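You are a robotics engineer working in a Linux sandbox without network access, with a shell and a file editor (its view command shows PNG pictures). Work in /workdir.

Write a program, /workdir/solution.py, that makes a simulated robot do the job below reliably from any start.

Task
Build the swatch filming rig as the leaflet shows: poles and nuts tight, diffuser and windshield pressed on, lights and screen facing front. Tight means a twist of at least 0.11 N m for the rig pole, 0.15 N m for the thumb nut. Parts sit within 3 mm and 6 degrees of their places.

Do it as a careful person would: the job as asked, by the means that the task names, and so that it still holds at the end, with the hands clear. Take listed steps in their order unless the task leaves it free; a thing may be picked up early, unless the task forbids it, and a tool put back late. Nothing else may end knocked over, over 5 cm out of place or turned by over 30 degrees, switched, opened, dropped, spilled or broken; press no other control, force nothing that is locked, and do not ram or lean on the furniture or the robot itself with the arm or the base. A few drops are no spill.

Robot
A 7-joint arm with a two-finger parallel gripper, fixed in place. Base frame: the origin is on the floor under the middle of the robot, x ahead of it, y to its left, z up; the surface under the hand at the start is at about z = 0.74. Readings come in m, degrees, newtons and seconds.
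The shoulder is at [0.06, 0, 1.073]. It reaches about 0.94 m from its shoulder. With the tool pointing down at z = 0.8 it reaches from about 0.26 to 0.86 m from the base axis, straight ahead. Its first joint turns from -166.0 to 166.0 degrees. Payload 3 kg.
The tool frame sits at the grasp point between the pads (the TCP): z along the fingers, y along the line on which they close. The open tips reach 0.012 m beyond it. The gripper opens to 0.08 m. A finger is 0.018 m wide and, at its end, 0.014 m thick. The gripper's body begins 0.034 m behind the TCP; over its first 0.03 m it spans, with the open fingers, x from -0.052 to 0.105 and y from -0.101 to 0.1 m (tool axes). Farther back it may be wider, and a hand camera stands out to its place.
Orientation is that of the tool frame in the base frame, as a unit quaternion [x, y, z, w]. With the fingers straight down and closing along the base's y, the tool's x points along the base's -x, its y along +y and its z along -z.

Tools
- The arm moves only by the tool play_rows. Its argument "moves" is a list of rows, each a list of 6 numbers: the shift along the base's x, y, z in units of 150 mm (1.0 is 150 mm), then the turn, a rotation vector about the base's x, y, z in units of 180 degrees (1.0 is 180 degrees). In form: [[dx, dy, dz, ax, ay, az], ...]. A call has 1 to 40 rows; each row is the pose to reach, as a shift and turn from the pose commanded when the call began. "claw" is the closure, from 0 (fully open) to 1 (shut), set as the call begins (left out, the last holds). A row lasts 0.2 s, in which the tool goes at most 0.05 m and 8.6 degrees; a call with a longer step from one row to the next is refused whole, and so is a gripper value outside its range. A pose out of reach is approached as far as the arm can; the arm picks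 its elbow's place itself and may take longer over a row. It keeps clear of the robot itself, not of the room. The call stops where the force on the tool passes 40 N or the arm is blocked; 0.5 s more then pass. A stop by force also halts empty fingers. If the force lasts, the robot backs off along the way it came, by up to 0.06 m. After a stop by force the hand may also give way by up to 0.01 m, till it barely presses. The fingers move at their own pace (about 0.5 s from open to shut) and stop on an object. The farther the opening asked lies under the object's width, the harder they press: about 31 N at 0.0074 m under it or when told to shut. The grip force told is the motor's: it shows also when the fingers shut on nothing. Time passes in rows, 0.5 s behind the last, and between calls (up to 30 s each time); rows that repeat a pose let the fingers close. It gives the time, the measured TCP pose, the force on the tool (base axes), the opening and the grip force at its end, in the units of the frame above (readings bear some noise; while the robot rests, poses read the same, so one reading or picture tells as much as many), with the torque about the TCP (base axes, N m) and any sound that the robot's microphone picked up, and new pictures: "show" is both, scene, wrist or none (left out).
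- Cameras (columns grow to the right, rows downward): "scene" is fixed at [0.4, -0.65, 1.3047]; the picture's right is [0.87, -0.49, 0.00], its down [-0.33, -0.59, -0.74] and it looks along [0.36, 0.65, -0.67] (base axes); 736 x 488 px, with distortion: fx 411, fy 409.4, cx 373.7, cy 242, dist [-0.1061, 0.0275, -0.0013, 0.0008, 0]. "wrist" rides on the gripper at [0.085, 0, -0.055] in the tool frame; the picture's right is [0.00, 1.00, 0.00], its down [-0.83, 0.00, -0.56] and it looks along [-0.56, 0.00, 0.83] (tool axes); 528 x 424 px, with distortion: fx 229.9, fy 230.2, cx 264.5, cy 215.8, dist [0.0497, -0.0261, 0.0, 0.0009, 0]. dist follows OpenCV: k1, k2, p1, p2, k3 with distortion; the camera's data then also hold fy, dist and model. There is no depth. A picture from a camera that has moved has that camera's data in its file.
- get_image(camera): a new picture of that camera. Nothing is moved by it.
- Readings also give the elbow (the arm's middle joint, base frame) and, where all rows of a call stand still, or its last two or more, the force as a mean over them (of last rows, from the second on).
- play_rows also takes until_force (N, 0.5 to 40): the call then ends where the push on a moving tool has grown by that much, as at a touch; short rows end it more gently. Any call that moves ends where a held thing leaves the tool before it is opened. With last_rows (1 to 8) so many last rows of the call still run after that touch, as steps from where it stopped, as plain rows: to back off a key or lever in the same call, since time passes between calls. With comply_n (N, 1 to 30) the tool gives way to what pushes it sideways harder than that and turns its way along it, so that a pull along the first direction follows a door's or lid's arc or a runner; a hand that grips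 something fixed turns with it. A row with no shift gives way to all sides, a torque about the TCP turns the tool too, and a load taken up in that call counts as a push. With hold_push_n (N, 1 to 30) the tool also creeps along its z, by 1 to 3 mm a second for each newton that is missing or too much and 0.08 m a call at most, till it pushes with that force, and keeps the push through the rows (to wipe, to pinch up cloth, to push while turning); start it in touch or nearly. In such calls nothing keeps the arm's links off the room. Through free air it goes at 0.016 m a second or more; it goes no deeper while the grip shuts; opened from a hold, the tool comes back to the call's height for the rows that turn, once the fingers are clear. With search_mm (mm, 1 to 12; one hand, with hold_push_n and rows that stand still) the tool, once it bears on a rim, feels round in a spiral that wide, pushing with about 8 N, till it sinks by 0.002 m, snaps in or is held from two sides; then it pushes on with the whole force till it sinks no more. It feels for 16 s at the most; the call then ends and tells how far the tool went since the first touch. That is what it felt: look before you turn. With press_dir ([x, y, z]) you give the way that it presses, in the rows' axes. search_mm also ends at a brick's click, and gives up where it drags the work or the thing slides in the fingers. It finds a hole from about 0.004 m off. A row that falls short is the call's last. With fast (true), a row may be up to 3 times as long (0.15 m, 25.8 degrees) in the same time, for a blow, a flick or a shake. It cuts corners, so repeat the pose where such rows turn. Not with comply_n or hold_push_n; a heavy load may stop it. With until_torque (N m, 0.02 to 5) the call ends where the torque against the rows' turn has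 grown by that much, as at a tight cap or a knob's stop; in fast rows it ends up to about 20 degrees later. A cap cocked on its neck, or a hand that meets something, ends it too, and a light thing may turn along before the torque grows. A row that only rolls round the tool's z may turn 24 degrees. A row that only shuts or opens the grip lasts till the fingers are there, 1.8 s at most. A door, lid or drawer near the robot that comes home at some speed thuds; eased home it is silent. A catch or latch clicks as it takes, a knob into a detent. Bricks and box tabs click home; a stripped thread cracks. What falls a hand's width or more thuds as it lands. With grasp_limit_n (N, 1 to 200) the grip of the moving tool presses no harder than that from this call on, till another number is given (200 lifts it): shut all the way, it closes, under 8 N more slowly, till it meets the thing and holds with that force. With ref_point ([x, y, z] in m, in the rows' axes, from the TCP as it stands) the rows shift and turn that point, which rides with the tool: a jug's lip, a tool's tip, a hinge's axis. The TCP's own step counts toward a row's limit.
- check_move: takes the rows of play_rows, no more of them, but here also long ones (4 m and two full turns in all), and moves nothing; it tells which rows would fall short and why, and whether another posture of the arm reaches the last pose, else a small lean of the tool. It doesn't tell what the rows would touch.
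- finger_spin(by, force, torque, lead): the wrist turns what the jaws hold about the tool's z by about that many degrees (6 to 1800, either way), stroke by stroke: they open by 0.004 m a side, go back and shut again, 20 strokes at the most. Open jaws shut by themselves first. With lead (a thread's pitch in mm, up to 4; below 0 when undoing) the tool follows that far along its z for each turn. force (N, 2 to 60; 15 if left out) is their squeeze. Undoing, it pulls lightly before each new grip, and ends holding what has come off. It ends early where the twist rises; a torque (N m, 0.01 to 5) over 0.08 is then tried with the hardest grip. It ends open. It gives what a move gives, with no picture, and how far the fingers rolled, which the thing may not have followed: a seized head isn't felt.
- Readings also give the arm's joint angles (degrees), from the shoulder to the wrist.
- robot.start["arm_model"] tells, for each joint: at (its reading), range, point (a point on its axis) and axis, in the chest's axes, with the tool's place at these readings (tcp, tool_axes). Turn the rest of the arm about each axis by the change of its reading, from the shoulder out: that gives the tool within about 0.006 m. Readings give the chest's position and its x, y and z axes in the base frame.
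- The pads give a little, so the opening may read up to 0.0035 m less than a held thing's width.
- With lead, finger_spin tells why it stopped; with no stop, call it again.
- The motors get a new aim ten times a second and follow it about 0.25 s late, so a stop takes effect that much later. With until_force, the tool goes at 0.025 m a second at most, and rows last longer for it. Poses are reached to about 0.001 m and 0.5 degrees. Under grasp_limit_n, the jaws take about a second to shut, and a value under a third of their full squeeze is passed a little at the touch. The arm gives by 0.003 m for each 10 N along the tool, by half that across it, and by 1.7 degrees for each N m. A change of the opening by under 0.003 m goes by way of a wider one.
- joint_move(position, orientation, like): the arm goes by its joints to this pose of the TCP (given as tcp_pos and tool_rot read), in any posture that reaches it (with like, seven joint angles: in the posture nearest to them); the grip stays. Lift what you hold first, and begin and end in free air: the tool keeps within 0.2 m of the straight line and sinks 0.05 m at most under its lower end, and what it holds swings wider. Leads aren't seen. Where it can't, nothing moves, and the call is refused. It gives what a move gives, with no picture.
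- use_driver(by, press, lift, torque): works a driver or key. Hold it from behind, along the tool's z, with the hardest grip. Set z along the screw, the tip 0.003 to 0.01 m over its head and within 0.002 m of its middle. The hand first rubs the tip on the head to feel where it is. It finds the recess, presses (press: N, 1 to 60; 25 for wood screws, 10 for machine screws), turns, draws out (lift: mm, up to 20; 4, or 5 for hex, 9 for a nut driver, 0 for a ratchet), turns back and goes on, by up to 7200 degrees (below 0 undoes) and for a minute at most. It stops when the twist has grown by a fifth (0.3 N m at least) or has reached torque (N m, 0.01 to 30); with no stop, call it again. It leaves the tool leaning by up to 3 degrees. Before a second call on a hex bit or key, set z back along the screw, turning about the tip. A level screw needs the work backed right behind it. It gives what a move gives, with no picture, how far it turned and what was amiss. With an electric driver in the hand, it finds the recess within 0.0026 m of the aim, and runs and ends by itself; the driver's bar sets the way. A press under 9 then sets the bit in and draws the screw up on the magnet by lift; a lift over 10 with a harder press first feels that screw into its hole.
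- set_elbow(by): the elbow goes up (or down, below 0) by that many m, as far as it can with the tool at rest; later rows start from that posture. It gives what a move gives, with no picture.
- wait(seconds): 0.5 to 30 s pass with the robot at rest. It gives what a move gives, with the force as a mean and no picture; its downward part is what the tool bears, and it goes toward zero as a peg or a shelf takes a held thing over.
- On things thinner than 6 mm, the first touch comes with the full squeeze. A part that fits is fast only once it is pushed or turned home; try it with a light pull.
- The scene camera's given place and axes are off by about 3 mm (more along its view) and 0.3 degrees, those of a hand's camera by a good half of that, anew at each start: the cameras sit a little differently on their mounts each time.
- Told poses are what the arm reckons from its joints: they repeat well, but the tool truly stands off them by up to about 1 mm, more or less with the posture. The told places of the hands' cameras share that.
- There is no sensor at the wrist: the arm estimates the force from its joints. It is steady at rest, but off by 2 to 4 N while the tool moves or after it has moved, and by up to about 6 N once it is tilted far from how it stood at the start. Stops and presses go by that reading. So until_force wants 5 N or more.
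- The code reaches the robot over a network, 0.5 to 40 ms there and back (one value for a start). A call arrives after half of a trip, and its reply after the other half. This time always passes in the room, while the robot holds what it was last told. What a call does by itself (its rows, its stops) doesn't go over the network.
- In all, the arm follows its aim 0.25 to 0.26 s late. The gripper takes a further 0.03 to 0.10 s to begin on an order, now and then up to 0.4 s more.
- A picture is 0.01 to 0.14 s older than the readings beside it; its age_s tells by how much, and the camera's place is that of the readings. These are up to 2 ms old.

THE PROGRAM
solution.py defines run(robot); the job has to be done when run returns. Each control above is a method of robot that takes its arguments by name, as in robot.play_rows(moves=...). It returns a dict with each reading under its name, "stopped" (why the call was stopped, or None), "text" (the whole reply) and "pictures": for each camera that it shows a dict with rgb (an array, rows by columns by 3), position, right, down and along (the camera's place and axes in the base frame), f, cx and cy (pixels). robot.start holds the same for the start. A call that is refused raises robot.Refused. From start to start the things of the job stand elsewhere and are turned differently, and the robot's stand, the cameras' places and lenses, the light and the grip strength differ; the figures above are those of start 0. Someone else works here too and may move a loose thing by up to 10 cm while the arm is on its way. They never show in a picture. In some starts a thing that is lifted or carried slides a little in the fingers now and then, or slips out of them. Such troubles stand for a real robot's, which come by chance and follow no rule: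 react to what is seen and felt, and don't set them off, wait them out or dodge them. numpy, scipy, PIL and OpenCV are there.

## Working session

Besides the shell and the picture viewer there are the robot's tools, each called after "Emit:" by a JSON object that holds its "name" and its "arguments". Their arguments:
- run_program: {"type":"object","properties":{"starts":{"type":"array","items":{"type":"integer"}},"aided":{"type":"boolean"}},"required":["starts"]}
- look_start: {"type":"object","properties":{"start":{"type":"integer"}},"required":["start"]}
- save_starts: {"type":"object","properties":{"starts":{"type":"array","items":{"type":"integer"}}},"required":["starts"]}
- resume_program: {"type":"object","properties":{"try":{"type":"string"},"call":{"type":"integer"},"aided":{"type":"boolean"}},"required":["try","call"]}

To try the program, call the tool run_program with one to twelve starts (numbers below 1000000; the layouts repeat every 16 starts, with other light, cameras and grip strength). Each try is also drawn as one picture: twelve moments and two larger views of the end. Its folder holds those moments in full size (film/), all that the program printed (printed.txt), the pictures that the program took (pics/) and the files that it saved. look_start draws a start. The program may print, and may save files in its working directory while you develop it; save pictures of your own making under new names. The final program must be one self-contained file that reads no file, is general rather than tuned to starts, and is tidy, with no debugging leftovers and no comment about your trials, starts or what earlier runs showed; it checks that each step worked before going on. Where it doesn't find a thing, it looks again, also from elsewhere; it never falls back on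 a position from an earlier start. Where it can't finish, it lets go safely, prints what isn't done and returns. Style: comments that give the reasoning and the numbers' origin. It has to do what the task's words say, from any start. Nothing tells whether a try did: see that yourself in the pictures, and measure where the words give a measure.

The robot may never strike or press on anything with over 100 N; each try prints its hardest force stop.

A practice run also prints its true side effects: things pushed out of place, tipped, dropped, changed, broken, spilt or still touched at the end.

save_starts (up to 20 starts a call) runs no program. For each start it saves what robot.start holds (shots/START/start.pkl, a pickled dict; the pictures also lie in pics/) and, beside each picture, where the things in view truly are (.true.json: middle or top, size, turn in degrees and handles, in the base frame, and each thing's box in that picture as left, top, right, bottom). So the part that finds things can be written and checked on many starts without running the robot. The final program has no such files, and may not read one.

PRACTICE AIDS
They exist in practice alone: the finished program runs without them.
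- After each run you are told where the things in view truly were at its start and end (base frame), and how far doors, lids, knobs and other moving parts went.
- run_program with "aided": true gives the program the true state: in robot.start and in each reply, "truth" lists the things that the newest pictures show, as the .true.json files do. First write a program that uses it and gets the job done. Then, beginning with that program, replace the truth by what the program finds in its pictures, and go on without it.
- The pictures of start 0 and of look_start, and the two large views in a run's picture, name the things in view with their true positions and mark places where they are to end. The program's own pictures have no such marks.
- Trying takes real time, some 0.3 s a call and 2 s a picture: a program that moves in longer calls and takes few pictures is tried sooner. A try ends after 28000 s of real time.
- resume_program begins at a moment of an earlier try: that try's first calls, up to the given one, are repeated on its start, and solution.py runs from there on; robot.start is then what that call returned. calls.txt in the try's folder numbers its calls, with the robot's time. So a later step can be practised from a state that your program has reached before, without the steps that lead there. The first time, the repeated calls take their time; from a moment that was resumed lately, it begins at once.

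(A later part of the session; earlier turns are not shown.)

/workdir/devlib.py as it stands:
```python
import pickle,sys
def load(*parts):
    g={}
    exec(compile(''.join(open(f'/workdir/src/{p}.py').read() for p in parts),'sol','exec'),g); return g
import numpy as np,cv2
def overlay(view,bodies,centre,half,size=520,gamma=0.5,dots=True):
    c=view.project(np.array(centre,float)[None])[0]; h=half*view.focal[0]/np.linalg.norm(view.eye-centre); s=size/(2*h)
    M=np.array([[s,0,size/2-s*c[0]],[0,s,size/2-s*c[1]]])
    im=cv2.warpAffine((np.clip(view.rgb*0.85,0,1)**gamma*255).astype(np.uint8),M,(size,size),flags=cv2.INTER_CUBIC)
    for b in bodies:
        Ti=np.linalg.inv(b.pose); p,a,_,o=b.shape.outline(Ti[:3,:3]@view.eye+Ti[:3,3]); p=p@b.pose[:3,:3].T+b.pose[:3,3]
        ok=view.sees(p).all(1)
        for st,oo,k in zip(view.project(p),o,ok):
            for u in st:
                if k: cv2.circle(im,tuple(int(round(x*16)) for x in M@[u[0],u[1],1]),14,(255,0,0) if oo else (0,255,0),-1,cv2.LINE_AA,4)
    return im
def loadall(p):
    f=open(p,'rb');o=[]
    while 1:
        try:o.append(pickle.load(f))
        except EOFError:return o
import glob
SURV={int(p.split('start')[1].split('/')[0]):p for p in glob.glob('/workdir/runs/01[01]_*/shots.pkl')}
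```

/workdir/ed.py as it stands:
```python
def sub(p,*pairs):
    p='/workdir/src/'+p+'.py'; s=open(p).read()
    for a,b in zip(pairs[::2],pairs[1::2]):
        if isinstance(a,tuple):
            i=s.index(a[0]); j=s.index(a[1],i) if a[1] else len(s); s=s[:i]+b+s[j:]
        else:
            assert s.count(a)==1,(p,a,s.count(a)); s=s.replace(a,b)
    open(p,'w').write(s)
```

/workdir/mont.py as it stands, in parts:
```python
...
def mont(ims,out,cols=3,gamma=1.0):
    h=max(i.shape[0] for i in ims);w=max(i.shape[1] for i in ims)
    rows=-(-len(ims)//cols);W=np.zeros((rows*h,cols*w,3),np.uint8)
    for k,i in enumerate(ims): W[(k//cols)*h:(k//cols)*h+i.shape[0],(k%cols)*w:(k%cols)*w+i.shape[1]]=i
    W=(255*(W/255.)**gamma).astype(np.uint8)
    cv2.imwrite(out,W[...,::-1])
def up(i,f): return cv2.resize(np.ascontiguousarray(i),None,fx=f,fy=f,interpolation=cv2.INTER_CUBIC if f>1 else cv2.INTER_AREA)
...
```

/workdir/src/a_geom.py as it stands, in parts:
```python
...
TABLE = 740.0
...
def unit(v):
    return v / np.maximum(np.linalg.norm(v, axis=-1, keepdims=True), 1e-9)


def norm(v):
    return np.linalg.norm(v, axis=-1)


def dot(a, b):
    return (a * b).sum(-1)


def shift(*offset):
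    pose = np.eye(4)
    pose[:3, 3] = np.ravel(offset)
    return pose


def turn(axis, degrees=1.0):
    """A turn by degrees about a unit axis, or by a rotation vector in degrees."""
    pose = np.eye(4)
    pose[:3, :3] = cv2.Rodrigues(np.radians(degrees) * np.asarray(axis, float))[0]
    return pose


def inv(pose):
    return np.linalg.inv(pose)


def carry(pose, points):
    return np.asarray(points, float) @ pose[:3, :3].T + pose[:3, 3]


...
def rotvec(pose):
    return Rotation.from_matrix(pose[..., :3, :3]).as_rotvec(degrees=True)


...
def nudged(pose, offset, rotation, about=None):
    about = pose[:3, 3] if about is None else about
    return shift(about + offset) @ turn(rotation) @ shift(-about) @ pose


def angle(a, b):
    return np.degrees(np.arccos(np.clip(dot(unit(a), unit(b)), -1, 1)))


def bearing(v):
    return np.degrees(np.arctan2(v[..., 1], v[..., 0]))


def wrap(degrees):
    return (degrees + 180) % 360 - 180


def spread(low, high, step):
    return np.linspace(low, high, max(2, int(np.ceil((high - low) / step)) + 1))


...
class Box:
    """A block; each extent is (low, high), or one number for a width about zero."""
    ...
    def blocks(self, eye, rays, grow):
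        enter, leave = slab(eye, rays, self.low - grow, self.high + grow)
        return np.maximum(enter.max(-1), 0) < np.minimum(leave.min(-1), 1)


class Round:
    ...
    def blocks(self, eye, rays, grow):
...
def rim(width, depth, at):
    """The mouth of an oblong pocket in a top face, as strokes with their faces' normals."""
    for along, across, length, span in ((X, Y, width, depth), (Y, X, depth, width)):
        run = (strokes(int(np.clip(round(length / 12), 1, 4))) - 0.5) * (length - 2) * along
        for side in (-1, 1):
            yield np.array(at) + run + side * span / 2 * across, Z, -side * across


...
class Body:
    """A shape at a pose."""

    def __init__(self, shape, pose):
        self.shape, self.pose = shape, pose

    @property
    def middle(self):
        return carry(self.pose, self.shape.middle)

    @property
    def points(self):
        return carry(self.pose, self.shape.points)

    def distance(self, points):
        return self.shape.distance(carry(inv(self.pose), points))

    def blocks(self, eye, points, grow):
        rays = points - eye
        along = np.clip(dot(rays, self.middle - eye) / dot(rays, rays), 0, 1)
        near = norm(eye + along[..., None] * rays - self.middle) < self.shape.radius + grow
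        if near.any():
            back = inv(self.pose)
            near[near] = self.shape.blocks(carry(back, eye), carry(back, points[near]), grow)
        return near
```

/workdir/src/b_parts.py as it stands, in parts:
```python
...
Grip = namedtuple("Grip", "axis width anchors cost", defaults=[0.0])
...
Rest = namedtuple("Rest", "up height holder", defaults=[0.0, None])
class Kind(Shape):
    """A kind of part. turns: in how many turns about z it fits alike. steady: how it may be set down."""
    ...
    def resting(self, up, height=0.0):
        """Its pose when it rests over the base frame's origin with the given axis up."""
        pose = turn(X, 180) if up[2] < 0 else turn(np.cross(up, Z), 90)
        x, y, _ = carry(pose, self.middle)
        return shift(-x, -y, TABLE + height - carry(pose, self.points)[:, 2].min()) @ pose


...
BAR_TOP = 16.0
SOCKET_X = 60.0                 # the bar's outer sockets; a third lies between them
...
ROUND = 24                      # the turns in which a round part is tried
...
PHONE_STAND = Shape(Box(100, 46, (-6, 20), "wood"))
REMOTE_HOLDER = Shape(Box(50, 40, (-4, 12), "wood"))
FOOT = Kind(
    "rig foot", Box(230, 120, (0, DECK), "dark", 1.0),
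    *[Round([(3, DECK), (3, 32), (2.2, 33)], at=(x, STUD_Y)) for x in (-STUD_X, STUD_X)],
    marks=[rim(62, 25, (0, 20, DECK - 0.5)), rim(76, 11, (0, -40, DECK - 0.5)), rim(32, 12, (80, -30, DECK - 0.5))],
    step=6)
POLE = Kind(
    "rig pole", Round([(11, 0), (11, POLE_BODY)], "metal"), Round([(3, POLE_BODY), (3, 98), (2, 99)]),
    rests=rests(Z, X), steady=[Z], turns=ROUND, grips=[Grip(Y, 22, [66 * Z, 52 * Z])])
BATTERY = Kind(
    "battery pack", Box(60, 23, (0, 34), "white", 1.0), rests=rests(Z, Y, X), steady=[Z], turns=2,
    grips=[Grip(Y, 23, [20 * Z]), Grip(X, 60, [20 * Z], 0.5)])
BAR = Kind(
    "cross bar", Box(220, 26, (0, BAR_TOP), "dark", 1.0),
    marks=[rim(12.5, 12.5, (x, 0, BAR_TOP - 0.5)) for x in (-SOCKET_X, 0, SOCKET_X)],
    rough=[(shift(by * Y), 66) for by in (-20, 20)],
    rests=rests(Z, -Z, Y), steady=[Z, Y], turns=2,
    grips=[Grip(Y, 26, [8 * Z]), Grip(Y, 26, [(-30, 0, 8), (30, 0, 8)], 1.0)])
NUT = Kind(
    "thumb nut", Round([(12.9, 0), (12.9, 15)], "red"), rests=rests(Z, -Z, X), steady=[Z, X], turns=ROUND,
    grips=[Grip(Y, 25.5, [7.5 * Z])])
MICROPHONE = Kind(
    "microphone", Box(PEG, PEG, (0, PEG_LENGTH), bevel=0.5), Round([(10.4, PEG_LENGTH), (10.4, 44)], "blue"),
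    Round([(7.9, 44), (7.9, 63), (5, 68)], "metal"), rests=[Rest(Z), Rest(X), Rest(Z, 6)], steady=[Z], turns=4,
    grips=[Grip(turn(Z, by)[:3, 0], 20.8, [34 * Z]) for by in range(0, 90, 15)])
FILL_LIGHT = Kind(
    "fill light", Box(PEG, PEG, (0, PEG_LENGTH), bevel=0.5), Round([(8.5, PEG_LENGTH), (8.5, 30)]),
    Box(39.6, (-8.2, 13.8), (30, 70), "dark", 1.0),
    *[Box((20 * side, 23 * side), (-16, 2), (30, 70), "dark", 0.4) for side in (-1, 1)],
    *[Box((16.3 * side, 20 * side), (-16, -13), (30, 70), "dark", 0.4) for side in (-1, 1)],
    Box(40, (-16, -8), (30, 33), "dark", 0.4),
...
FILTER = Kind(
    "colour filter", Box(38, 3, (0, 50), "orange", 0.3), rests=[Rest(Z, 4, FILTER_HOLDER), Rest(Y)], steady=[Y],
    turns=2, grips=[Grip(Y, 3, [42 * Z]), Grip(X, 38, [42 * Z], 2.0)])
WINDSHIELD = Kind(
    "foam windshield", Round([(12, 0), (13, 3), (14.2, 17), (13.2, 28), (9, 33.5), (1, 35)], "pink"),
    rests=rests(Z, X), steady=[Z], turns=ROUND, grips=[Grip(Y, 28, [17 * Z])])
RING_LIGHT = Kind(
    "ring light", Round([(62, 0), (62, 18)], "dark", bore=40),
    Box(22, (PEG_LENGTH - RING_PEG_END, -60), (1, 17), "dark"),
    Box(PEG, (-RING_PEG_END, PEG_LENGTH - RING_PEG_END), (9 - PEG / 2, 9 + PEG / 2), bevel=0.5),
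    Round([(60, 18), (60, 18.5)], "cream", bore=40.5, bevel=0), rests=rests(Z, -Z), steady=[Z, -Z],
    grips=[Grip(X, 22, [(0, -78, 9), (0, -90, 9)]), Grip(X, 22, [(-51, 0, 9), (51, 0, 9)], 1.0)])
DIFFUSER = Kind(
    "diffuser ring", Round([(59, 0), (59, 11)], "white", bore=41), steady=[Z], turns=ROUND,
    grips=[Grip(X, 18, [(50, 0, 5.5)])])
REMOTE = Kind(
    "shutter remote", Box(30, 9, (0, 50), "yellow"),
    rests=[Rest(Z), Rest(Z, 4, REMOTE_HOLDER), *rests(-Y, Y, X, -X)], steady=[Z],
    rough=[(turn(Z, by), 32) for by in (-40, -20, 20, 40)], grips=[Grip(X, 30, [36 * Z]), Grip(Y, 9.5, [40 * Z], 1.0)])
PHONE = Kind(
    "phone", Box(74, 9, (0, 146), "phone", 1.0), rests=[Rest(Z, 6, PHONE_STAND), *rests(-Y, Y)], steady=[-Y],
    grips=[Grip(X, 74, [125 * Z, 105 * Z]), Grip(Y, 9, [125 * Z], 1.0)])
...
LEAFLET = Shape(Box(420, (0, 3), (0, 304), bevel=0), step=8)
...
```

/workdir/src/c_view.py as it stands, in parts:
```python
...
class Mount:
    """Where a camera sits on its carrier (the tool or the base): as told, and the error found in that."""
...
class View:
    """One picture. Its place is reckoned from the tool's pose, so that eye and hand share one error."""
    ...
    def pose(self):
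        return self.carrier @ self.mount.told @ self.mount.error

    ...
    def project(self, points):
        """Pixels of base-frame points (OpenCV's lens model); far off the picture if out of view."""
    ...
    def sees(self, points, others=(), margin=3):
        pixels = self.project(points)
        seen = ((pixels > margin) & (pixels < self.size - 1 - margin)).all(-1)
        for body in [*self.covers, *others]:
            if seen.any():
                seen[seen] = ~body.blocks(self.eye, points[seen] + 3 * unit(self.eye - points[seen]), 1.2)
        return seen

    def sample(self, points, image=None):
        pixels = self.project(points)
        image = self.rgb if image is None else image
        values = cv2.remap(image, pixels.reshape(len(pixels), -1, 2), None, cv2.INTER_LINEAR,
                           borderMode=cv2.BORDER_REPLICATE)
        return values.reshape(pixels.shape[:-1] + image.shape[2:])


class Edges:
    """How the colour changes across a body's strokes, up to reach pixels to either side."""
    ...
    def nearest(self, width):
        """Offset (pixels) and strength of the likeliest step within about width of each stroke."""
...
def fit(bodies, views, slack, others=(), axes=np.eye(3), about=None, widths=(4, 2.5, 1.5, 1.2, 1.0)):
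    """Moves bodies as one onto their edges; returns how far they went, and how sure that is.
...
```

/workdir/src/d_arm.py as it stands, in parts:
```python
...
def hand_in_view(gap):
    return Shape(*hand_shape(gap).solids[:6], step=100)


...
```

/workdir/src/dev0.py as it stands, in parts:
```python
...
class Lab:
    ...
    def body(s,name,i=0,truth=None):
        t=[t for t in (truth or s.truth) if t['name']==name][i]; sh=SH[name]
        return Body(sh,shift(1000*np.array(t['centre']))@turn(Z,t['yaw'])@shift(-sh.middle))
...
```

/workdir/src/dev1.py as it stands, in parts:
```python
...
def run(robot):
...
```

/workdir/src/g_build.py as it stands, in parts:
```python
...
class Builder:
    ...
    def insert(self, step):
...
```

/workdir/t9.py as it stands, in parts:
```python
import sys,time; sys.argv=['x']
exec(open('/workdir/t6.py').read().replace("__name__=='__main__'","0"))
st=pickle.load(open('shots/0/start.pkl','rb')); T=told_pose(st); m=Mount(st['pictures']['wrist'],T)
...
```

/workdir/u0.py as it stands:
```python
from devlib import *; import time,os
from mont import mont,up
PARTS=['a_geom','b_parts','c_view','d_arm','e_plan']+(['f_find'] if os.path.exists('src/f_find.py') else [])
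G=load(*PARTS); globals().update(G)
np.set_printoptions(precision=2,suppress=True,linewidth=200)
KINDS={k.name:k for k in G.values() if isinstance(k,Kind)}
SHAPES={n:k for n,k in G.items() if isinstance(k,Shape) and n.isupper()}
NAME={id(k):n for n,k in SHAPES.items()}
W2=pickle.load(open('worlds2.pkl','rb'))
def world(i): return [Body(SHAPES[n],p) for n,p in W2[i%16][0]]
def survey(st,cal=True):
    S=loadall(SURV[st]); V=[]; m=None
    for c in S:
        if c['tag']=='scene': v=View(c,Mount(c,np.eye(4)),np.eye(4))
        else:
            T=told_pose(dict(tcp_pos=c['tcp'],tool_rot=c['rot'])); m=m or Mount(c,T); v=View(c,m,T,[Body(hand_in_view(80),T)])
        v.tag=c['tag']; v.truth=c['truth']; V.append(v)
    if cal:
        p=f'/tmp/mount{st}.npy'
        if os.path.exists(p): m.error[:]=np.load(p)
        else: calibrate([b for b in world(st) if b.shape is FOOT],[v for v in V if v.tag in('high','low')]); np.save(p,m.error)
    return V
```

```bash
cd /workdir; cat >> u0.py <<'E'
def build_views(run):
    out=[]
    for c in loadall(f'runs/{run.replace("_","_start")}/shots.pkl'):
        m=Mount(c,c['tool']); m.told=c['mount']
        cov=[Body(hand_in_view(round(c['gap'])),c['tool'])]+([Body(SHAPES[c['held'][0]],c['tool']@c['held'][1])] if c['held'] else [])
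        v=View(c,m,c['tool'],cov); v.n=c['n']; v.truth=c['truth']; v.bodies=[Body(SHAPES[n],p) for n,p in c['bodies']]; v.held=c['held'] and cov[1]; out.append(v)
    return out
def face(v,pose,o,ex,ey,xr,yr,s=6,grid=10,gamma=.6):
    A,B=np.meshgrid(np.arange(xr[0],xr[1],1/s),np.arange(yr[1],yr[0],-1/s))
    P=carry(pose,np.array(o)+A[...,None]*ex+B[...,None]*ey)
    im=(np.clip(cv2.remap(v.rgb,v.project(P),None,cv2.INTER_CUBIC)*.85,0,1)**gamma*255).astype(np.uint8)
    for x in range(int(np.ceil(xr[0]/grid))*grid,xr[1],grid):
        for y in range(int(np.ceil(yr[0]/grid))*grid,yr[1],grid): cv2.drawMarker(im,(int((x-xr[0])*s),int((yr[1]-y)*s)),(0,255,0),0,4)
        cv2.putText(im,str(x),(int((x-xr[0])*s)-8,12),0,0.35,(0,255,255))
    for y in range(int(np.ceil(yr[0]/grid))*grid,yr[1],grid): cv2.putText(im,str(y),(0,int((yr[1]-y)*s)+4),0,0.35,(0,255,255))
    return im
E
cat > u2.py <<'E'
from u0 import *
best={}
def consider(v,B):
    for b in B:
        for side in(-1,1):
            if b.shape in(REMOTE,PHONE,FILL_LIGHT,LEAFLET):
                d=v.eye-b.middle; q=dot(unit(d),side*b.pose[:3,1])/norm(d)
                if q>best.get((NAME[id(b.shape)],side),(0,))[0] and v.sees(b.points[::7],[o for o in B if o is not b]).mean()>0.8: best[NAME[id(b.shape)],side]=(q,v,b)
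for r in('015_2','015_4','015_13'):
    for v in build_views(r): consider(v,v.bodies)
for st in SURV:
    for v in survey(st): consider(v,world(st))
ims=[]
for (n,side),(q,v,b) in sorted(best.items()):
    if n=='REMOTE': ims.append(face(v,b.pose,(0,4.5*side,0),X,Z,(-28,28),(-5,65),7))
    if n=='PHONE': ims.append(face(v,b.pose,(0,4.5*side,0),X,Z,(-50,50),(-5,160),3))
    if n=='FILL_LIGHT' and side<0: ims.append(face(v,b.pose,(0,-8.2,0),X,Z,(-30,30),(5,80),6.5))
    if n=='LEAFLET' and side<0: ims.append(face(v,b.pose,(0,0,0),X,Z,(-240,240),(-20,330),1,50))
    print(n,side,q)
mont(ims,'pics/a.png',3)
E
python3 u2.py
```

```text
FILL_LIGHT -1 0.006788064726453153
FILL_LIGHT 1 0.0008659620285717818
LEAFLET -1 0.0026259549283570217
PHONE -1 0.002345278108611701
PHONE 1 0.0006221689662483594
REMOTE -1 0.003086816245657283
REMOTE 1 0.008912314744754816
```

View /workdir/pics/a.png

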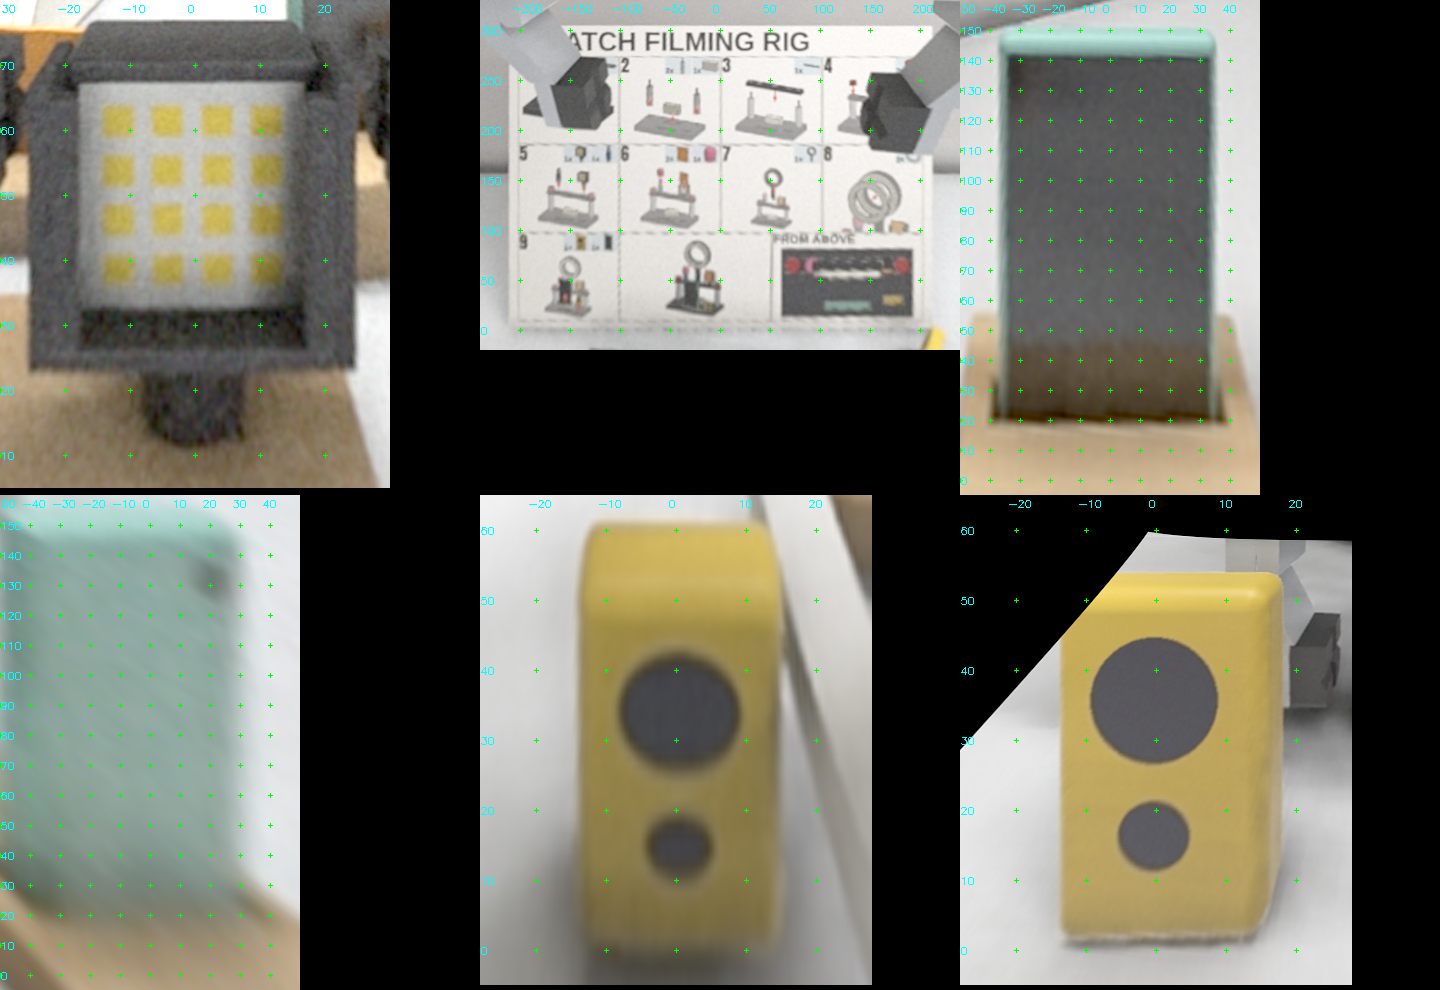

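```bash
cd /workdir; cat > u2.py <<'E'
from u0 import *
best={}
def consider(tag,v,B):
    for b in B:
        for side in(-1,1):
            if b.shape is REMOTE:
                d=v.eye-b.middle; q=dot(unit(d),side*b.pose[:3,1])/norm(d)
                if q>best.get((tag,side),(0.0004,))[0] and v.sees(b.points[::7],[o for o in B if o is not b]).mean()>0.7: best[tag,side]=(q,v,b)
for r in('015_2','015_4','015_13'):
    for v in build_views(r): consider(r,v,v.bodies)
for st in SURV:
    for v in survey(st): consider(str(st),v,world(st))
ims=[]
for (n,side),(q,v,b) in sorted(best.items()):
    im=face(v,b.pose,(0,4.5*side,0),X,Z,(-22,22),(-5,60),3.5,100); t=[t['yaw'] for t in v.truth if t['name']=='shutter remote']
    cv2.putText(im,f'{n} {side} {t and round(wrap(t[0]-bearing(b.pose[:3,0])))}',(2,26),0,.5,(255,0,0)); ims.append(im)
mont(ims,'pics/a.png',10)
E
python3 u2.py
```

```text
(no output)
```

View /workdir/pics/a.png

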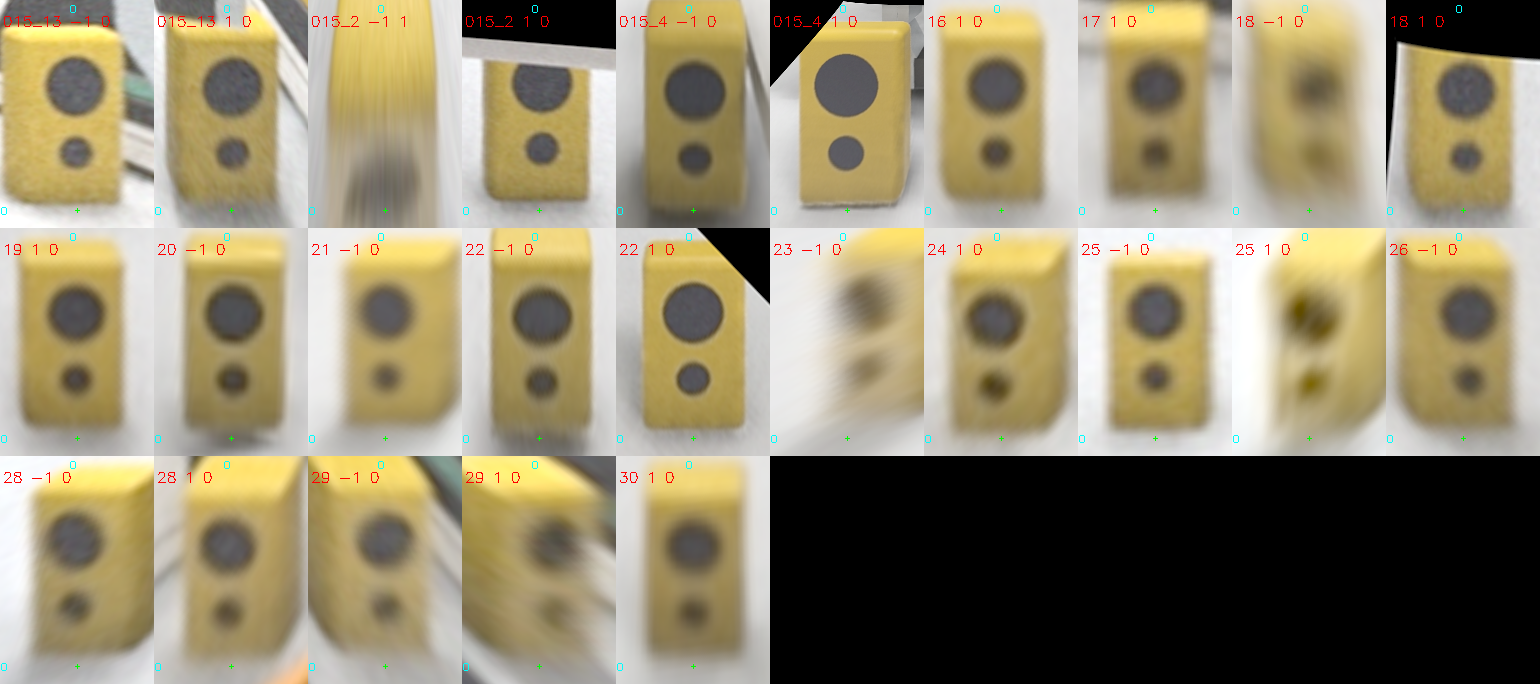

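```bash
cd /workdir; python3 - <<'E'
from ed import sub
sub('a_geom',
'''# The way in which red, green and blue change on stepping off each paint, where that is sure.
''','''# Each paint's tone and its spread, measured against the table's white: the logarithms of its
# brightness, of red over green and of green over blue.
PAINTS = {"dark": ((-2.0, 0.02, 0.02), (1.45, 0.2, 0.25)), "metal": ((-0.6, -0.02, -0.025), (0.4, 0.06, 0.06)),
          "milky": ((-0.1, 0.012, 0.042), (0.8, 0.04, 0.032)), "white": ((-0.3, 0.03, 0.068), (0.8, 0.05, 0.042)),
          "cream": ((-0.1, 0.04, 0.11), (0.8, 0.07, 0.09)), "wood": ((-0.6, 0.21, 0.34), (0.9, 0.1, 0.15)),
          "red": ((-0.8, 1.35, 0.02), (0.9, 0.5, 0.2)), "pink": ((-0.8, 0.58, -0.23), (0.7, 0.2, 0.12)),
          "blue": ((-1.0, -0.36, -0.35), (0.7, 0.2, 0.18)), "teal": ((-0.6, -0.28, 0.05), (0.8, 0.18, 0.12)),
          "yellow": ((-0.6, 0.2, 0.9), (0.9, 0.13, 0.45)), "orange": ((-0.9, 0.52, 0.95), (0.9, 0.2, 0.5)),
          "diodes": ((-0.9, 0.06, 0.3), (0.8, 0.12, 0.3))}
# The way in which red, green and blue change on stepping off a paint, where that is sure.
''',
'''    """A rigid thing made of solids, with further edges (marks) that have no bulk."""

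    def __init__(self, *solids, marks=(), step=4.0):
        self.solids = solids
''','''    """A rigid thing made of solids. Marks are further edges and decals further paint, without bulk."""

    def __init__(self, *solids, marks=(), decals=(), sought=(), step=4.0):
        self.solids = solids
        self.sought = sought or tuple(solid.paint for solid in solids if solid.paint)[:1]
''',
'''        self.paints = np.array([solid.paint or "" for solid in solids])[owner[:, 0].astype(int)]
''','''        self.paints = np.array([solid.paint for solid in solids], object)[owner[:, 0].astype(int)]
        for decal in decals:
            self.paints[decal.distance(self.points) < 0] = decal.paint
''')
sub('b_parts',
'''    marks=[rim(12.5, 12.5, (x, 0, BAR_TOP - 0.5)) for x in (-SOCKET_X, 0, SOCKET_X)],''',
'''    marks=[rim(12.5, 12.5, (x, 0, BAR_TOP - 0.5)) for x in (-SOCKET_X, 0, SOCKET_X)],''',
'''    Box(40, (-16, -8), (30, 33), "dark", 0.4),
''','''    Box(40, (-16, -8), (30, 33), "dark", 0.4), decals=[Box(34, (-9, -7), (33, 67), "diodes")],
''',
'''bore=40.5, bevel=0), rests=rests(Z, -Z), steady=[Z, -Z],''','''bore=40.5, bevel=0),
    sought=("dark", "cream"), rests=rests(Z, -Z), steady=[Z, -Z],''',
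'''(59, 11)], "white", bore=41)''','''(59, 11)], "milky", bore=41)''',
('REMOTE = Kind(','# One step of'),'''REMOTE = Kind(
    "shutter remote", Box(30, 9, (0, 50), "yellow"), decals=[Box(15, 10, (26, 42), "dark"), Box(9, 10, (11, 20))],
    rests=[Rest(Z), Rest(Z, 4, REMOTE_HOLDER), *rests(Y, X)], steady=[Z], turns=2,
    rough=[(turn(Z, by), 32) for by in (-40, -20, 20, 40)], grips=[Grip(X, 30, [36 * Z]), Grip(Y, 9.5, [40 * Z], 1.0)])
PHONE = Kind(
    "phone", Box(74, 9, (0, 146), "teal", 1.0), decals=[Box(70, (-5, -4), (3, 143), "dark")], sought=("dark", "teal"),
    rests=[Rest(Z, 6, PHONE_STAND), *rests(-Y, Y)], steady=[-Y],
    grips=[Grip(X, 74, [125 * Z, 105 * Z]), Grip(Y, 9, [125 * Z], 1.0)])
EMPTY_HOLDER = Kind("remote's holder", *REMOTE_HOLDER.solids, turns=2)
# The leaflet is a board that leans back by 30 degrees; its dark last panel tells it from others.
LEAFLET = Kind(
    "leaflet", Box(420, (0, 3), (0, 304), "cream", 0), decals=[Box((58, 190), 2, (14, 82), "dark")],
    sought=("cream", "dark"), rests=[Rest(turn(X, 30)[:3, 2])], step=8)

''',
'''shift(80, -30, 10), ["foot"], 14)''','''shift(80, -30, 8), ["foot"], 16)''',
'''        pose = turn(X, 180) if up[2] < 0 else turn(np.cross(up, Z), 90)''','''        pose = turn(X, 180) if up[2] < 0 else turn(unit(np.cross(up, Z)), angle(up, Z))''')
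sub('c_view',
'''        self.rgb = rgb / np.median(few[level >= np.percentile(level, 70)], 0)
''','''        self.rgb = rgb / np.median(few[level >= np.percentile(level, 70)], 0)

    @functools.cached_property
    def tone(self):
        smooth = cv2.GaussianBlur(self.rgb, None, 0.9) + 0.03
        return np.log(np.dstack([smooth.mean(2), smooth[..., :2] / smooth[..., 1:]]))
''',
'''returns how far they went, and how sure that is.

    slack says how far they may be off. All three are 3 shifts and 3 turns along the given axes.''','''returns how far they went.

    slack says how far they may be off. Both are 3 shifts and 3 turns along the given axes.''',
'''    normal = prior = np.diag''','''    prior = np.diag''',
'''    return moved, normal
''','''    return moved
''')
E
cat > src/f_find.py <<'E'


# ----------------------------------------------------------------------------- finding things

CELL = 5.0
FOUND = 0.42        # a rating from which a thing counts as seen


def likeness(tone, *paints):
    misfit = np.min([dot(off, off) for off in ((tone - PAINTS[paint][0]) / PAINTS[paint][1] for paint in paints)], 0)
    return (1 / (1 + misfit ** 3)).astype(np.float32)


def rate(body, views, others):
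    """From 0 to 1, how well the pictures show a body's edges and paints where it is taken to be."""
    others = [other for other in others if other is not body]
    edges = Edges(body, views, others, 5)
    if not edges.count:
        return 0.0
    offset, strength = edges.nearest(2)
    weight = np.where(edges.outer, 1, 0.3)
    sharp = weight @ (strength * np.exp(-0.5 * offset ** 2 / (0.7 + (0.7 / edges.pixel) ** 2))) / (weight.sum() + 2)
    shape, alike = body.shape, [np.zeros(3)]
    some = np.flatnonzero(shape.paints)[::len(shape.points) // 250 + 1]
    for view in views:
        eye = carry(inv(body.pose), view.eye)
        seen = some[dot(shape.normals[some], unit(eye - shape.points[some])) > 0.35]
        seen = seen[~shape.blocks(eye, shape.points[seen], -0.3) & view.sees(body.points[seen], others)]
        alike += [likeness(view.sample(body.points[seen][shape.paints[seen] == paint], view.tone), paint)
                  for paint in set(shape.paints[seen])]
    return sharp * np.sqrt(np.concatenate(alike).mean())


def best_views(body, views, others, count):
    """The views that show most of a body, and from as many sides as may be."""
    points = body.points[::len(body.points) // 12]
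    sights = np.array([view.eye - body.middle for view in views])
    worth = np.array([view.sees(points, others).mean() * view.focal[0] for view in views]) / (norm(sights) + 150)
    chosen = []
    while len(chosen) < count and worth.max() > 0:
        chosen.append(views[worth.argmax()])
        worth *= np.minimum(norm(unit(sights) - unit(sights[worth.argmax()])) / 0.5, 1)
    return chosen


class Search:
    """A grid over the table on which the pictures are laid together.

    A point inside a thing shows its paint from every side; a point beside it does so from few.
    """

    def __init__(self, views, centre, reach):
        self.views = views
        steps = np.arange(-reach, reach + 1, CELL)
        self.grid = np.dstack(np.meshgrid(centre[0] + steps, centre[1] + steps, [TABLE], indexing="ij"))
        self.painted = functools.cache(lambda paints: [likeness(view.tone, *paints) for view in views])
        self.layer = functools.cache(self.layer)

    def gather(self, images, height):
        """Each picture's values at the grid's points at a height, and whether it shows them."""
        values = [view.sample(self.grid + height * Z, np.dstack([image, view.unhidden]))
                  for view, image in zip(self.views, images)]
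        return np.moveaxis(values, 3, 0)

    def layer(self, paints, height):
        alike, shown = self.gather(self.painted(paints), height)
        return ((alike * shown).sum(0) / (shown.sum(0) + 0.7)) ** 2

    def match(self, body):
        """For a body over each cell: how much more its paints show inside it than around it."""
        size = int((norm(body.points[:, :2]).max() + 20) / CELL)
        steps = CELL * np.arange(-size, size + 1)
        low, high = np.percentile(body.points[np.isin(body.shape.paints, body.shape.sought), 2] - TABLE, (15, 85))
        heights = {5 * round((low + share * (high - low)) / 5) for share in (0.15, 0.5, 0.85)}
        total = 0
        for height in heights:
            distance = body.distance(np.dstack(np.meshgrid(steps, steps, [TABLE + height], indexing="ij")))
            inside, around = np.clip(1 - distance / 3, 0, 1), (distance > 5) & (distance < 20)
            kernel = inside / inside.sum() - around / around.sum()
            total += cv2.filter2D(self.layer(body.shape.sought, height), -1, kernel, borderType=cv2.BORDER_REPLICATE)
        return total / len(heights)

    def guesses(self, kind, rest, taken):
        """Yields likely poses of a part, the likeliest first."""
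        sector = 360 / max(sum(dot(alike[:3, :3] @ rest.up, rest.up) > 0.99 for alike in kind.alike), 1)
        yaws = spread(0, sector, min(600 / kind.radius, 20))[:-1] if sector > 360 / ROUND else [0]
        poses = [turn(Z, yaw) @ kind.resting(rest.up, rest.height) for yaw in yaws]
        best, which = np.full(self.grid.shape[:2], -1.0), np.zeros(self.grid.shape[:2], int)
        for index, pose in enumerate(poses):
            score = np.mean([self.match(Body(shape, pose)) for shape in (kind, rest.holder) if shape], 0)
            which[score > best], best = index, np.maximum(best, score)
        enough = None
        while best.max() > (enough or 0.02):
            cell = np.unravel_index(best.argmax(), best.shape)
            part = Body(kind, shift(*self.grid[cell][:2], 0) @ poses[which[cell]])
            if not overlaps(part, taken, 0.25):
                enough = enough or 0.4 * best[cell]
                self.score = best[cell]
                yield part.pose
            best[norm(self.grid - self.grid[cell]) < 20] = -1

    def find(self, kind, others):
        """The best sighting of a part that is none of the others: its rating, the part and any holder."""
        best = 0.0, []
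        for rest in kind.rests:
            for pose in itertools.islice(self.guesses(kind, rest, others), 6):
                bodies = [Body(shape, pose) for shape in (kind, rest.holder) if shape]
                views = best_views(bodies[0], self.views, others, 6)
                rating = settle(bodies, views, others)
                self.log(kind, rest, pose, bodies, rating)
                if rating > best[0] and not overlaps(bodies[0], others, 0.1):
                    best = rating, bodies
        return best


def overlaps(part, others, share):
    points = part.points[::len(part.points) // 60]
    return any((other.distance(points) < -0.5).mean() > share for other in others
               if norm(other.middle - part.middle) < other.shape.radius + part.shape.radius)


def settle(bodies, views, others):
    """Fits a resting part (with its holder), tries it the other ways round, and rates it."""
    part, round_ = bodies[0], len(bodies[0].shape.alike) == ROUND and abs(bodies[0].pose[2, 2]) > 0.9
    fit(bodies, views, (6, 6, 0, 0, 0, 0 if round_ else 15), others, widths=(4, 2.5, 1.5))
    others, options = [*others, *bodies[1:]], []
    for by in [0] if round_ else [0, 180]:
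        turned = Body(part.shape, nudged(part.pose, 0, by * Z, part.middle))
        fit([turned], views, (2, 2, 0.3, 0, 0, 0 if round_ else 5), others, widths=(1.5, 1.2))
        options.append((rate(turned, views, others), turned.pose))
    rating, part.pose = max(options, key=lambda option: option[0])
    part.options = [o[0] for o in options]
    return rating
E
python3 - <<'E'
import sys; sys.path.insert(0,'/workdir')
from ed import sub
sub('c_view','''    @property
    def pose(self):
        return self.carrier''','''    @functools.cached_property
    def unhidden(self):
        """An image that is 0 at the picture's border and where the hand is in the way, else 1."""
        return np.pad(1 - self.silhouette(self.covers)[2:-2, 2:-2], 2)

    def silhouette(self, bodies):
        image = np.zeros(self.rgb.shape[:2], np.float32)
        across, down = (np.mgrid[:self.size[0]:3, :self.size[1]:3].T + 1 - self.centre).T / self.focal[:, None, None]
        pixels = np.mgrid[1:self.size[0]:3, 1:self.size[1]:3].T.astype(np.float32)
        rays = cv2.undistortPoints((pixels.reshape(-1, 1, 2) - self.centre) / self.focal, np.eye(3), np.array(self.dist))
        far = carry(self.pose, 3000 * np.c_[rays[:, 0], np.ones(len(rays))]).reshape(*pixels.shape[:2], 3)
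        hit = sum((body.blocks(self.eye, far, 2) for body in bodies), np.zeros(pixels.shape[:2])) > 0
        return cv2.resize(hit.astype(np.float32), self.size)

    @property
    def pose(self):
        return self.carrier''')
sub('c_view','''        image = np.zeros(self.rgb.shape[:2], np.float32)
        across, down = (np.mgrid[:self.size[0]:3, :self.size[1]:3].T + 1 - self.centre).T / self.focal[:, None, None]
''','')
E
cat > u3.py <<'E'
from u0 import *
ORDER=[FOOT,LEAFLET,BAR,RING_LIGHT,PHONE,FILL_LIGHT,FILTER,NUT,NUT,WINDSHIELD,MICROPHONE,REMOTE,EMPTY_HOLDER,DIFFUSER,BATTERY,POLE,POLE]
def err(b,B):
    c=[t for t in B if t.shape is (REMOTE_HOLDER if b.shape is EMPTY_HOLDER else b.shape)]
    if not c: return 999,0
    t=min(c,key=lambda t:norm(t.middle-b.middle)); return norm(t.middle-b.middle),min(norm(rotvec(inv(t.pose@a)@b.pose)) for a in b.shape.alike)
if __name__=='__main__':
  for st in map(int,sys.argv[2:]):
    V=[v for v in survey(st) if v.tag in('start','around','high')]; B=world(st); known=[]
    S=Search(V,[b for b in B if b.shape is FOOT][0].middle,650)
    for k in ORDER:
        L=[]; S.log=lambda kind,rest,pose,bodies,r:L.append((kind.rests.index(rest) if 0 else [id(x) for x in kind.rests].index(id(rest)),S.score,r,err(Body(kind,pose),B),err(bodies[0],B),bodies[0].options))
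        t=time.time(); r,bs=S.find(k,known); known+=bs
        e=err(bs[0],B) if bs else (0,0)
        ok=[l for l in L if l[4][0]<8 and l[4][1]<50]; bad=[l for l in L if l[4][0]>=20]
        print(st,'%-14s'%k.name[:14],'%.1fs r %.2f err %.1f %.0f°'%(time.time()-t,r,*e),np.array(bs[0].options) if bs else '','| true: rank',ok and (L.index(ok[0]),'%.2f guess %.0f %.0f°'%(ok[0][1],*ok[0][3])),'| n',len(L),'bad %.2f %.2f'%(max([l[1] for l in bad]+[0]),max([l[2] for l in bad]+[0])),'other rests %.2f'%max([l[2] for l in L if l[0]>0]+[0]),flush=True)
E
python3 u3.py x 24
```

```text
24 rig foot       3.4s r 0.74 err 0.9 0° [0.63 0.74] | true: rank (0, '0.48 guess 0 180°') | n 6 bad 0.35 0.29 other rests 0.00
24 leaflet        4.9s r 0.15 err 120.7 178° [0.15 0.08] | true: rank [] | n 6 bad 0.08 0.15 other rests 0.00
24 cross bar      7.8s r 0.77 err 1.7 180° [0.77 0.77] | true: rank (0, '0.59 guess 3 1°') | n 18 bad 0.48 0.59 other rests 0.77
24 ring light     7.3s r 0.66 err 2.1 0° [0.66 0.07] | true: rank (0, '0.43 guess 4 1°') | n 12 bad 0.35 0.57 other rests 0.52
24 phone          7.5s r 0.55 err 1.6 1° [0.38 0.55] | true: rank (0, '0.30 guess 4 180°') | n 18 bad 0.40 0.33 other rests 0.33
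24 fill light     15.8s r 0.68 err 1.8 1° [0.68 0.38] | true: rank (0, '0.44 guess 2 1°') | n 42 bad 0.45 0.31 other rests 0.51
24 colour filter  3.2s r 0.68 err 0.6 1° [0.68 0.68] | true: rank (0, '0.35 guess 1 12°') | n 12 bad 0.23 0.20 other rests 0.16
24 thumb nut      2.0s r 0.79 err 0.6 1° [0.79] | true: rank (0, '0.49 guess 2 4°') | n 6 bad 0.00 0.00 other rests 0.79
24 thumb nut      1.6s r 0.79 err 1.2 4° [0.79] | true: rank (0, '0.49 guess 2 4°') | n 5 bad 0.00 0.00 other rests 0.79
24 foam windshiel 1.7s r 0.69 err 0.8 6° [0.69] | true: rank (0, '0.50 guess 3 6°') | n 3 bad 0.00 0.00 other rests 0.43
24 microphone     3.3s r 0.70 err 0.6 5° [0.69 0.7 ] | true: rank (0, '0.07 guess 2 5°') | n 8 bad 0.04 0.13 other rests 0.62
24 shutter remote 5.6s r 0.55 err 3.7 4° [0.55 0.55] | true: rank (0, '0.42 guess 5 29°') | n 17 bad 0.25 0.28 other rests 0.33
24 remote's holde 1.9s r 0.71 err 999.0 0° [0.71 0.71] | true: rank [] | n 6 bad 0.48 0.71 other rests 0.00
24 diffuser ring  0.5s r 0.64 err 1.5 3° [0.64] | true: rank (0, '0.31 guess 2 3°') | n 1 bad 0.00 0.00 other rests 0.00
24 battery pack   6.5s r 0.56 err 1.0 2° [0.56 0.56] | true: rank (0, '0.56 guess 5 10°') | n 18 bad 0.33 0.36 other rests 0.41
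24 rig pole       4.6s r 0.77 err 1.6 1° [0.77] | true: rank (0, '0.32 guess 1 6°') | n 12 bad 0.33 0.25 other rests 0.25
24 rig pole       3.8s r 0.75 err 0.8 6° [0.75] | true: rank (0, '0.32 guess 1 6°') | n 12 bad 0.33 0.27 other rests 0.27
```

```bash
cd /workdir; cat > u4.py <<'E'
from u0 import *
for st in (16,18,21,24,28):
    V=survey(st); B=world(st); L=[b for b in B if b.shape is LEAFLET][0]; print(st,(inv(turn(Z,bearing(L.pose[:3,0]))@LEAFLET.resting(LEAFLET.rests[0].up))@L.pose)[:3,:3].diagonal())
    for pa in('cream','dark'):
        T=np.concatenate([v.sample(p,v.tone) for v in V[1:] for p in [L.points[(LEAFLET.paints==pa)&(LEAFLET.normals[:,1]<0)]] for p in [p[v.sees(p,[b for b in B if b is not L])]] if len(p)])
        print(pa,*np.percentile(T,[5,25,50,75,95],axis=0).T)
    print(fit([L],V[1:9],(9,9,0,0,0,3),B,widths=(6,4,2,1.5,1)),rate(L,V[1:9],B),fit([L],V[1:9],(9,9,3,2,2,3),B),rate(L,V[1:9],B),angle(L.pose[:3,2],Z),L.pose[2,3])
ims=[np.dstack([likeness(v.tone,p) for p in ps])*255 for v in V[6:9] for ps in(('cream','dark','blue'),('white','milky','metal'))]
mont([i.astype(np.uint8) for i in ims],'pics/a.png',2)
E
python3 u4.py
```

```text
16 [1. 1. 1.]
cream [-0.69 -0.3  -0.11 -0.03  0.04] [0.01 0.02 0.03 0.03 0.05] [0.01 0.04 0.04 0.05 0.06]
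dark [-1.42 -1.35 -1.27 -0.91 -0.3 ] [-0.05  0.02  0.03  0.04  0.41] [-0.03 -0.01  0.02  0.04  0.09]
[ 3.67 -1.96  0.   -0.    0.    0.05] 0.5113837385399417 [-3.88  0.77  5.2   0.05  0.07  0.24] 0.740306745932835 30.069930265119872 746.792280154023
18 [1. 1. 1.]
cream [-0.67 -0.25 -0.11 -0.04  0.03] [-0.    0.02  0.03  0.03  0.05] [0.01 0.03 0.04 0.05 0.06]
dark [-1.36 -1.3  -1.17 -0.8  -0.28] [-0.12  0.01  0.03  0.04  0.41] [-0.04 -0.01  0.02  0.05  0.11]
[2.47 6.04 0.   0.   0.   0.39] 0.3834509149589239 [-1.2  -6.31  6.83  0.38  0.14  0.21] 0.5933141152033672 29.826256307873305 748.0977290803978
21 [1. 1. 1.]
cream [-0.66 -0.27 -0.11 -0.03  0.05] [0.   0.02 0.03 0.03 0.05] [0.01 0.03 0.04 0.05 0.06]
dark [-1.39 -1.32 -1.18 -0.81 -0.26] [-0.09  0.02  0.03  0.04  0.43] [-0.03 -0.01  0.02  0.04  0.08]
[ 6.73  1.47  0.   -0.   -0.    0.04] 0.44130028414075056 [-5.34 -2.25  5.83  0.26  0.29  0.56] 0.5775246098780301 30.03598956532053 747.374032286382
24 [1. 1. 1.]
cream [-0.74 -0.32 -0.15 -0.05  0.05] [0.   0.02 0.03 0.03 0.05] [0.01 0.03 0.04 0.05 0.07]
dark [-1.51 -1.42 -1.31 -0.98 -0.38] [-0.09  0.01  0.03  0.04  0.4 ] [-0.04 -0.01  0.02  0.05  0.09]
[ 3.87 -0.78  0.    0.    0.    0.12] 0.4248551460392155 [-2.52  0.23  6.04  0.14  0.34  0.11] 0.669545472907376 30.344909032288818 748.0077158247232
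28 [1. 1. 1.]
cream [-0.71 -0.29 -0.1  -0.01  0.09] [-0.01  0.01  0.02  0.03  0.04] [0.   0.02 0.04 0.05 0.06]
dark [-1.43 -1.37 -1.26 -0.93 -0.23] [-0.06  0.    0.02  0.03  0.38] [-0.04 -0.01  0.02  0.04  0.09]
[ 1.77  4.83 -0.    0.    0.    0.24] 0.418972553862854 [ 0.72 -1.8   0.54  0.95  0.26  0.7 ] 0.48691821710998867 29.5134505852966 741.3866001382553
```

View /workdir/pics/a.png

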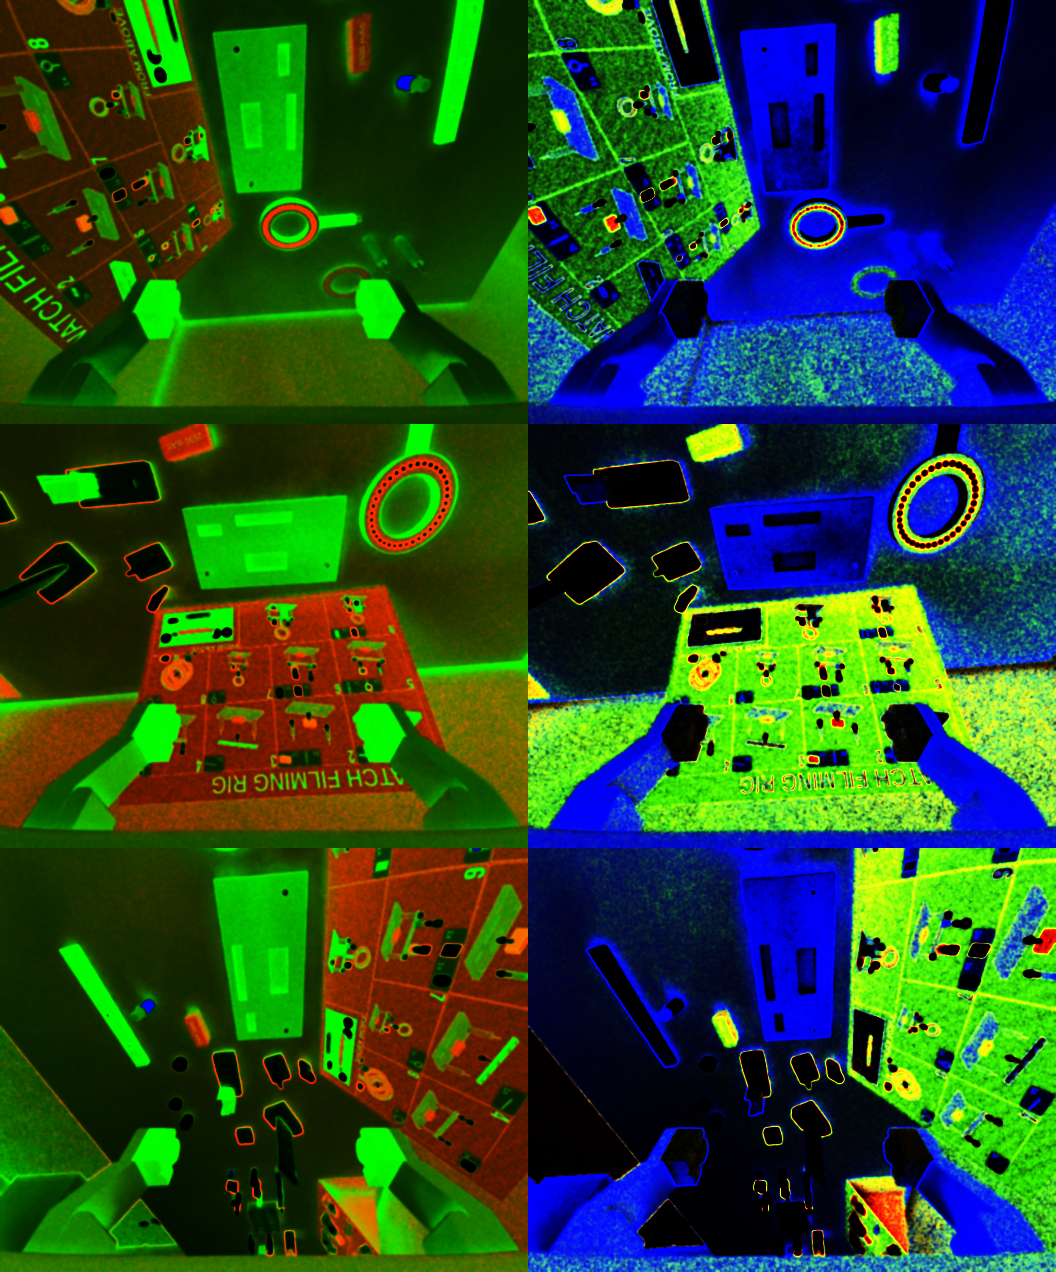

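```bash
cd /workdir; cat > u4.py <<'E'
from u0 import *
ims=[]
for st in (16,24,28,25):
    V=survey(st); B=world(st); L=[b for b in B if b.shape is LEAFLET][0]
    fit([L],V[1:],(9,9,0,0,0,3),B,widths=(6,4,2,1.5,1)); L.pose=shift(5*Z)@L.pose; fit([L],V[1:],(9,9,3,0,0,3),B); print(L.pose[2,3])
    c=carry(L.pose,(124,0,48)); v=max(V[1:],key=lambda v:v.sees(carry(L.pose,[(50,0,0),(215,0,0),(50,0,90),(215,0,90),(124,0,48)]),[b for b in B if b is not L]).all()*dot(unit(v.eye-c),-L.pose[:3,1])/norm(v.eye-c))
    ims.append(face(v,L.pose,(0,0,0),X,Z,(40,230),(-25,100),4.5))
mont(ims,'pics/a.png',2)
E
python3 u4.py
```

```text
746.7828489858553
747.7177479965878
746.3931886092195
746.7345469417847
```

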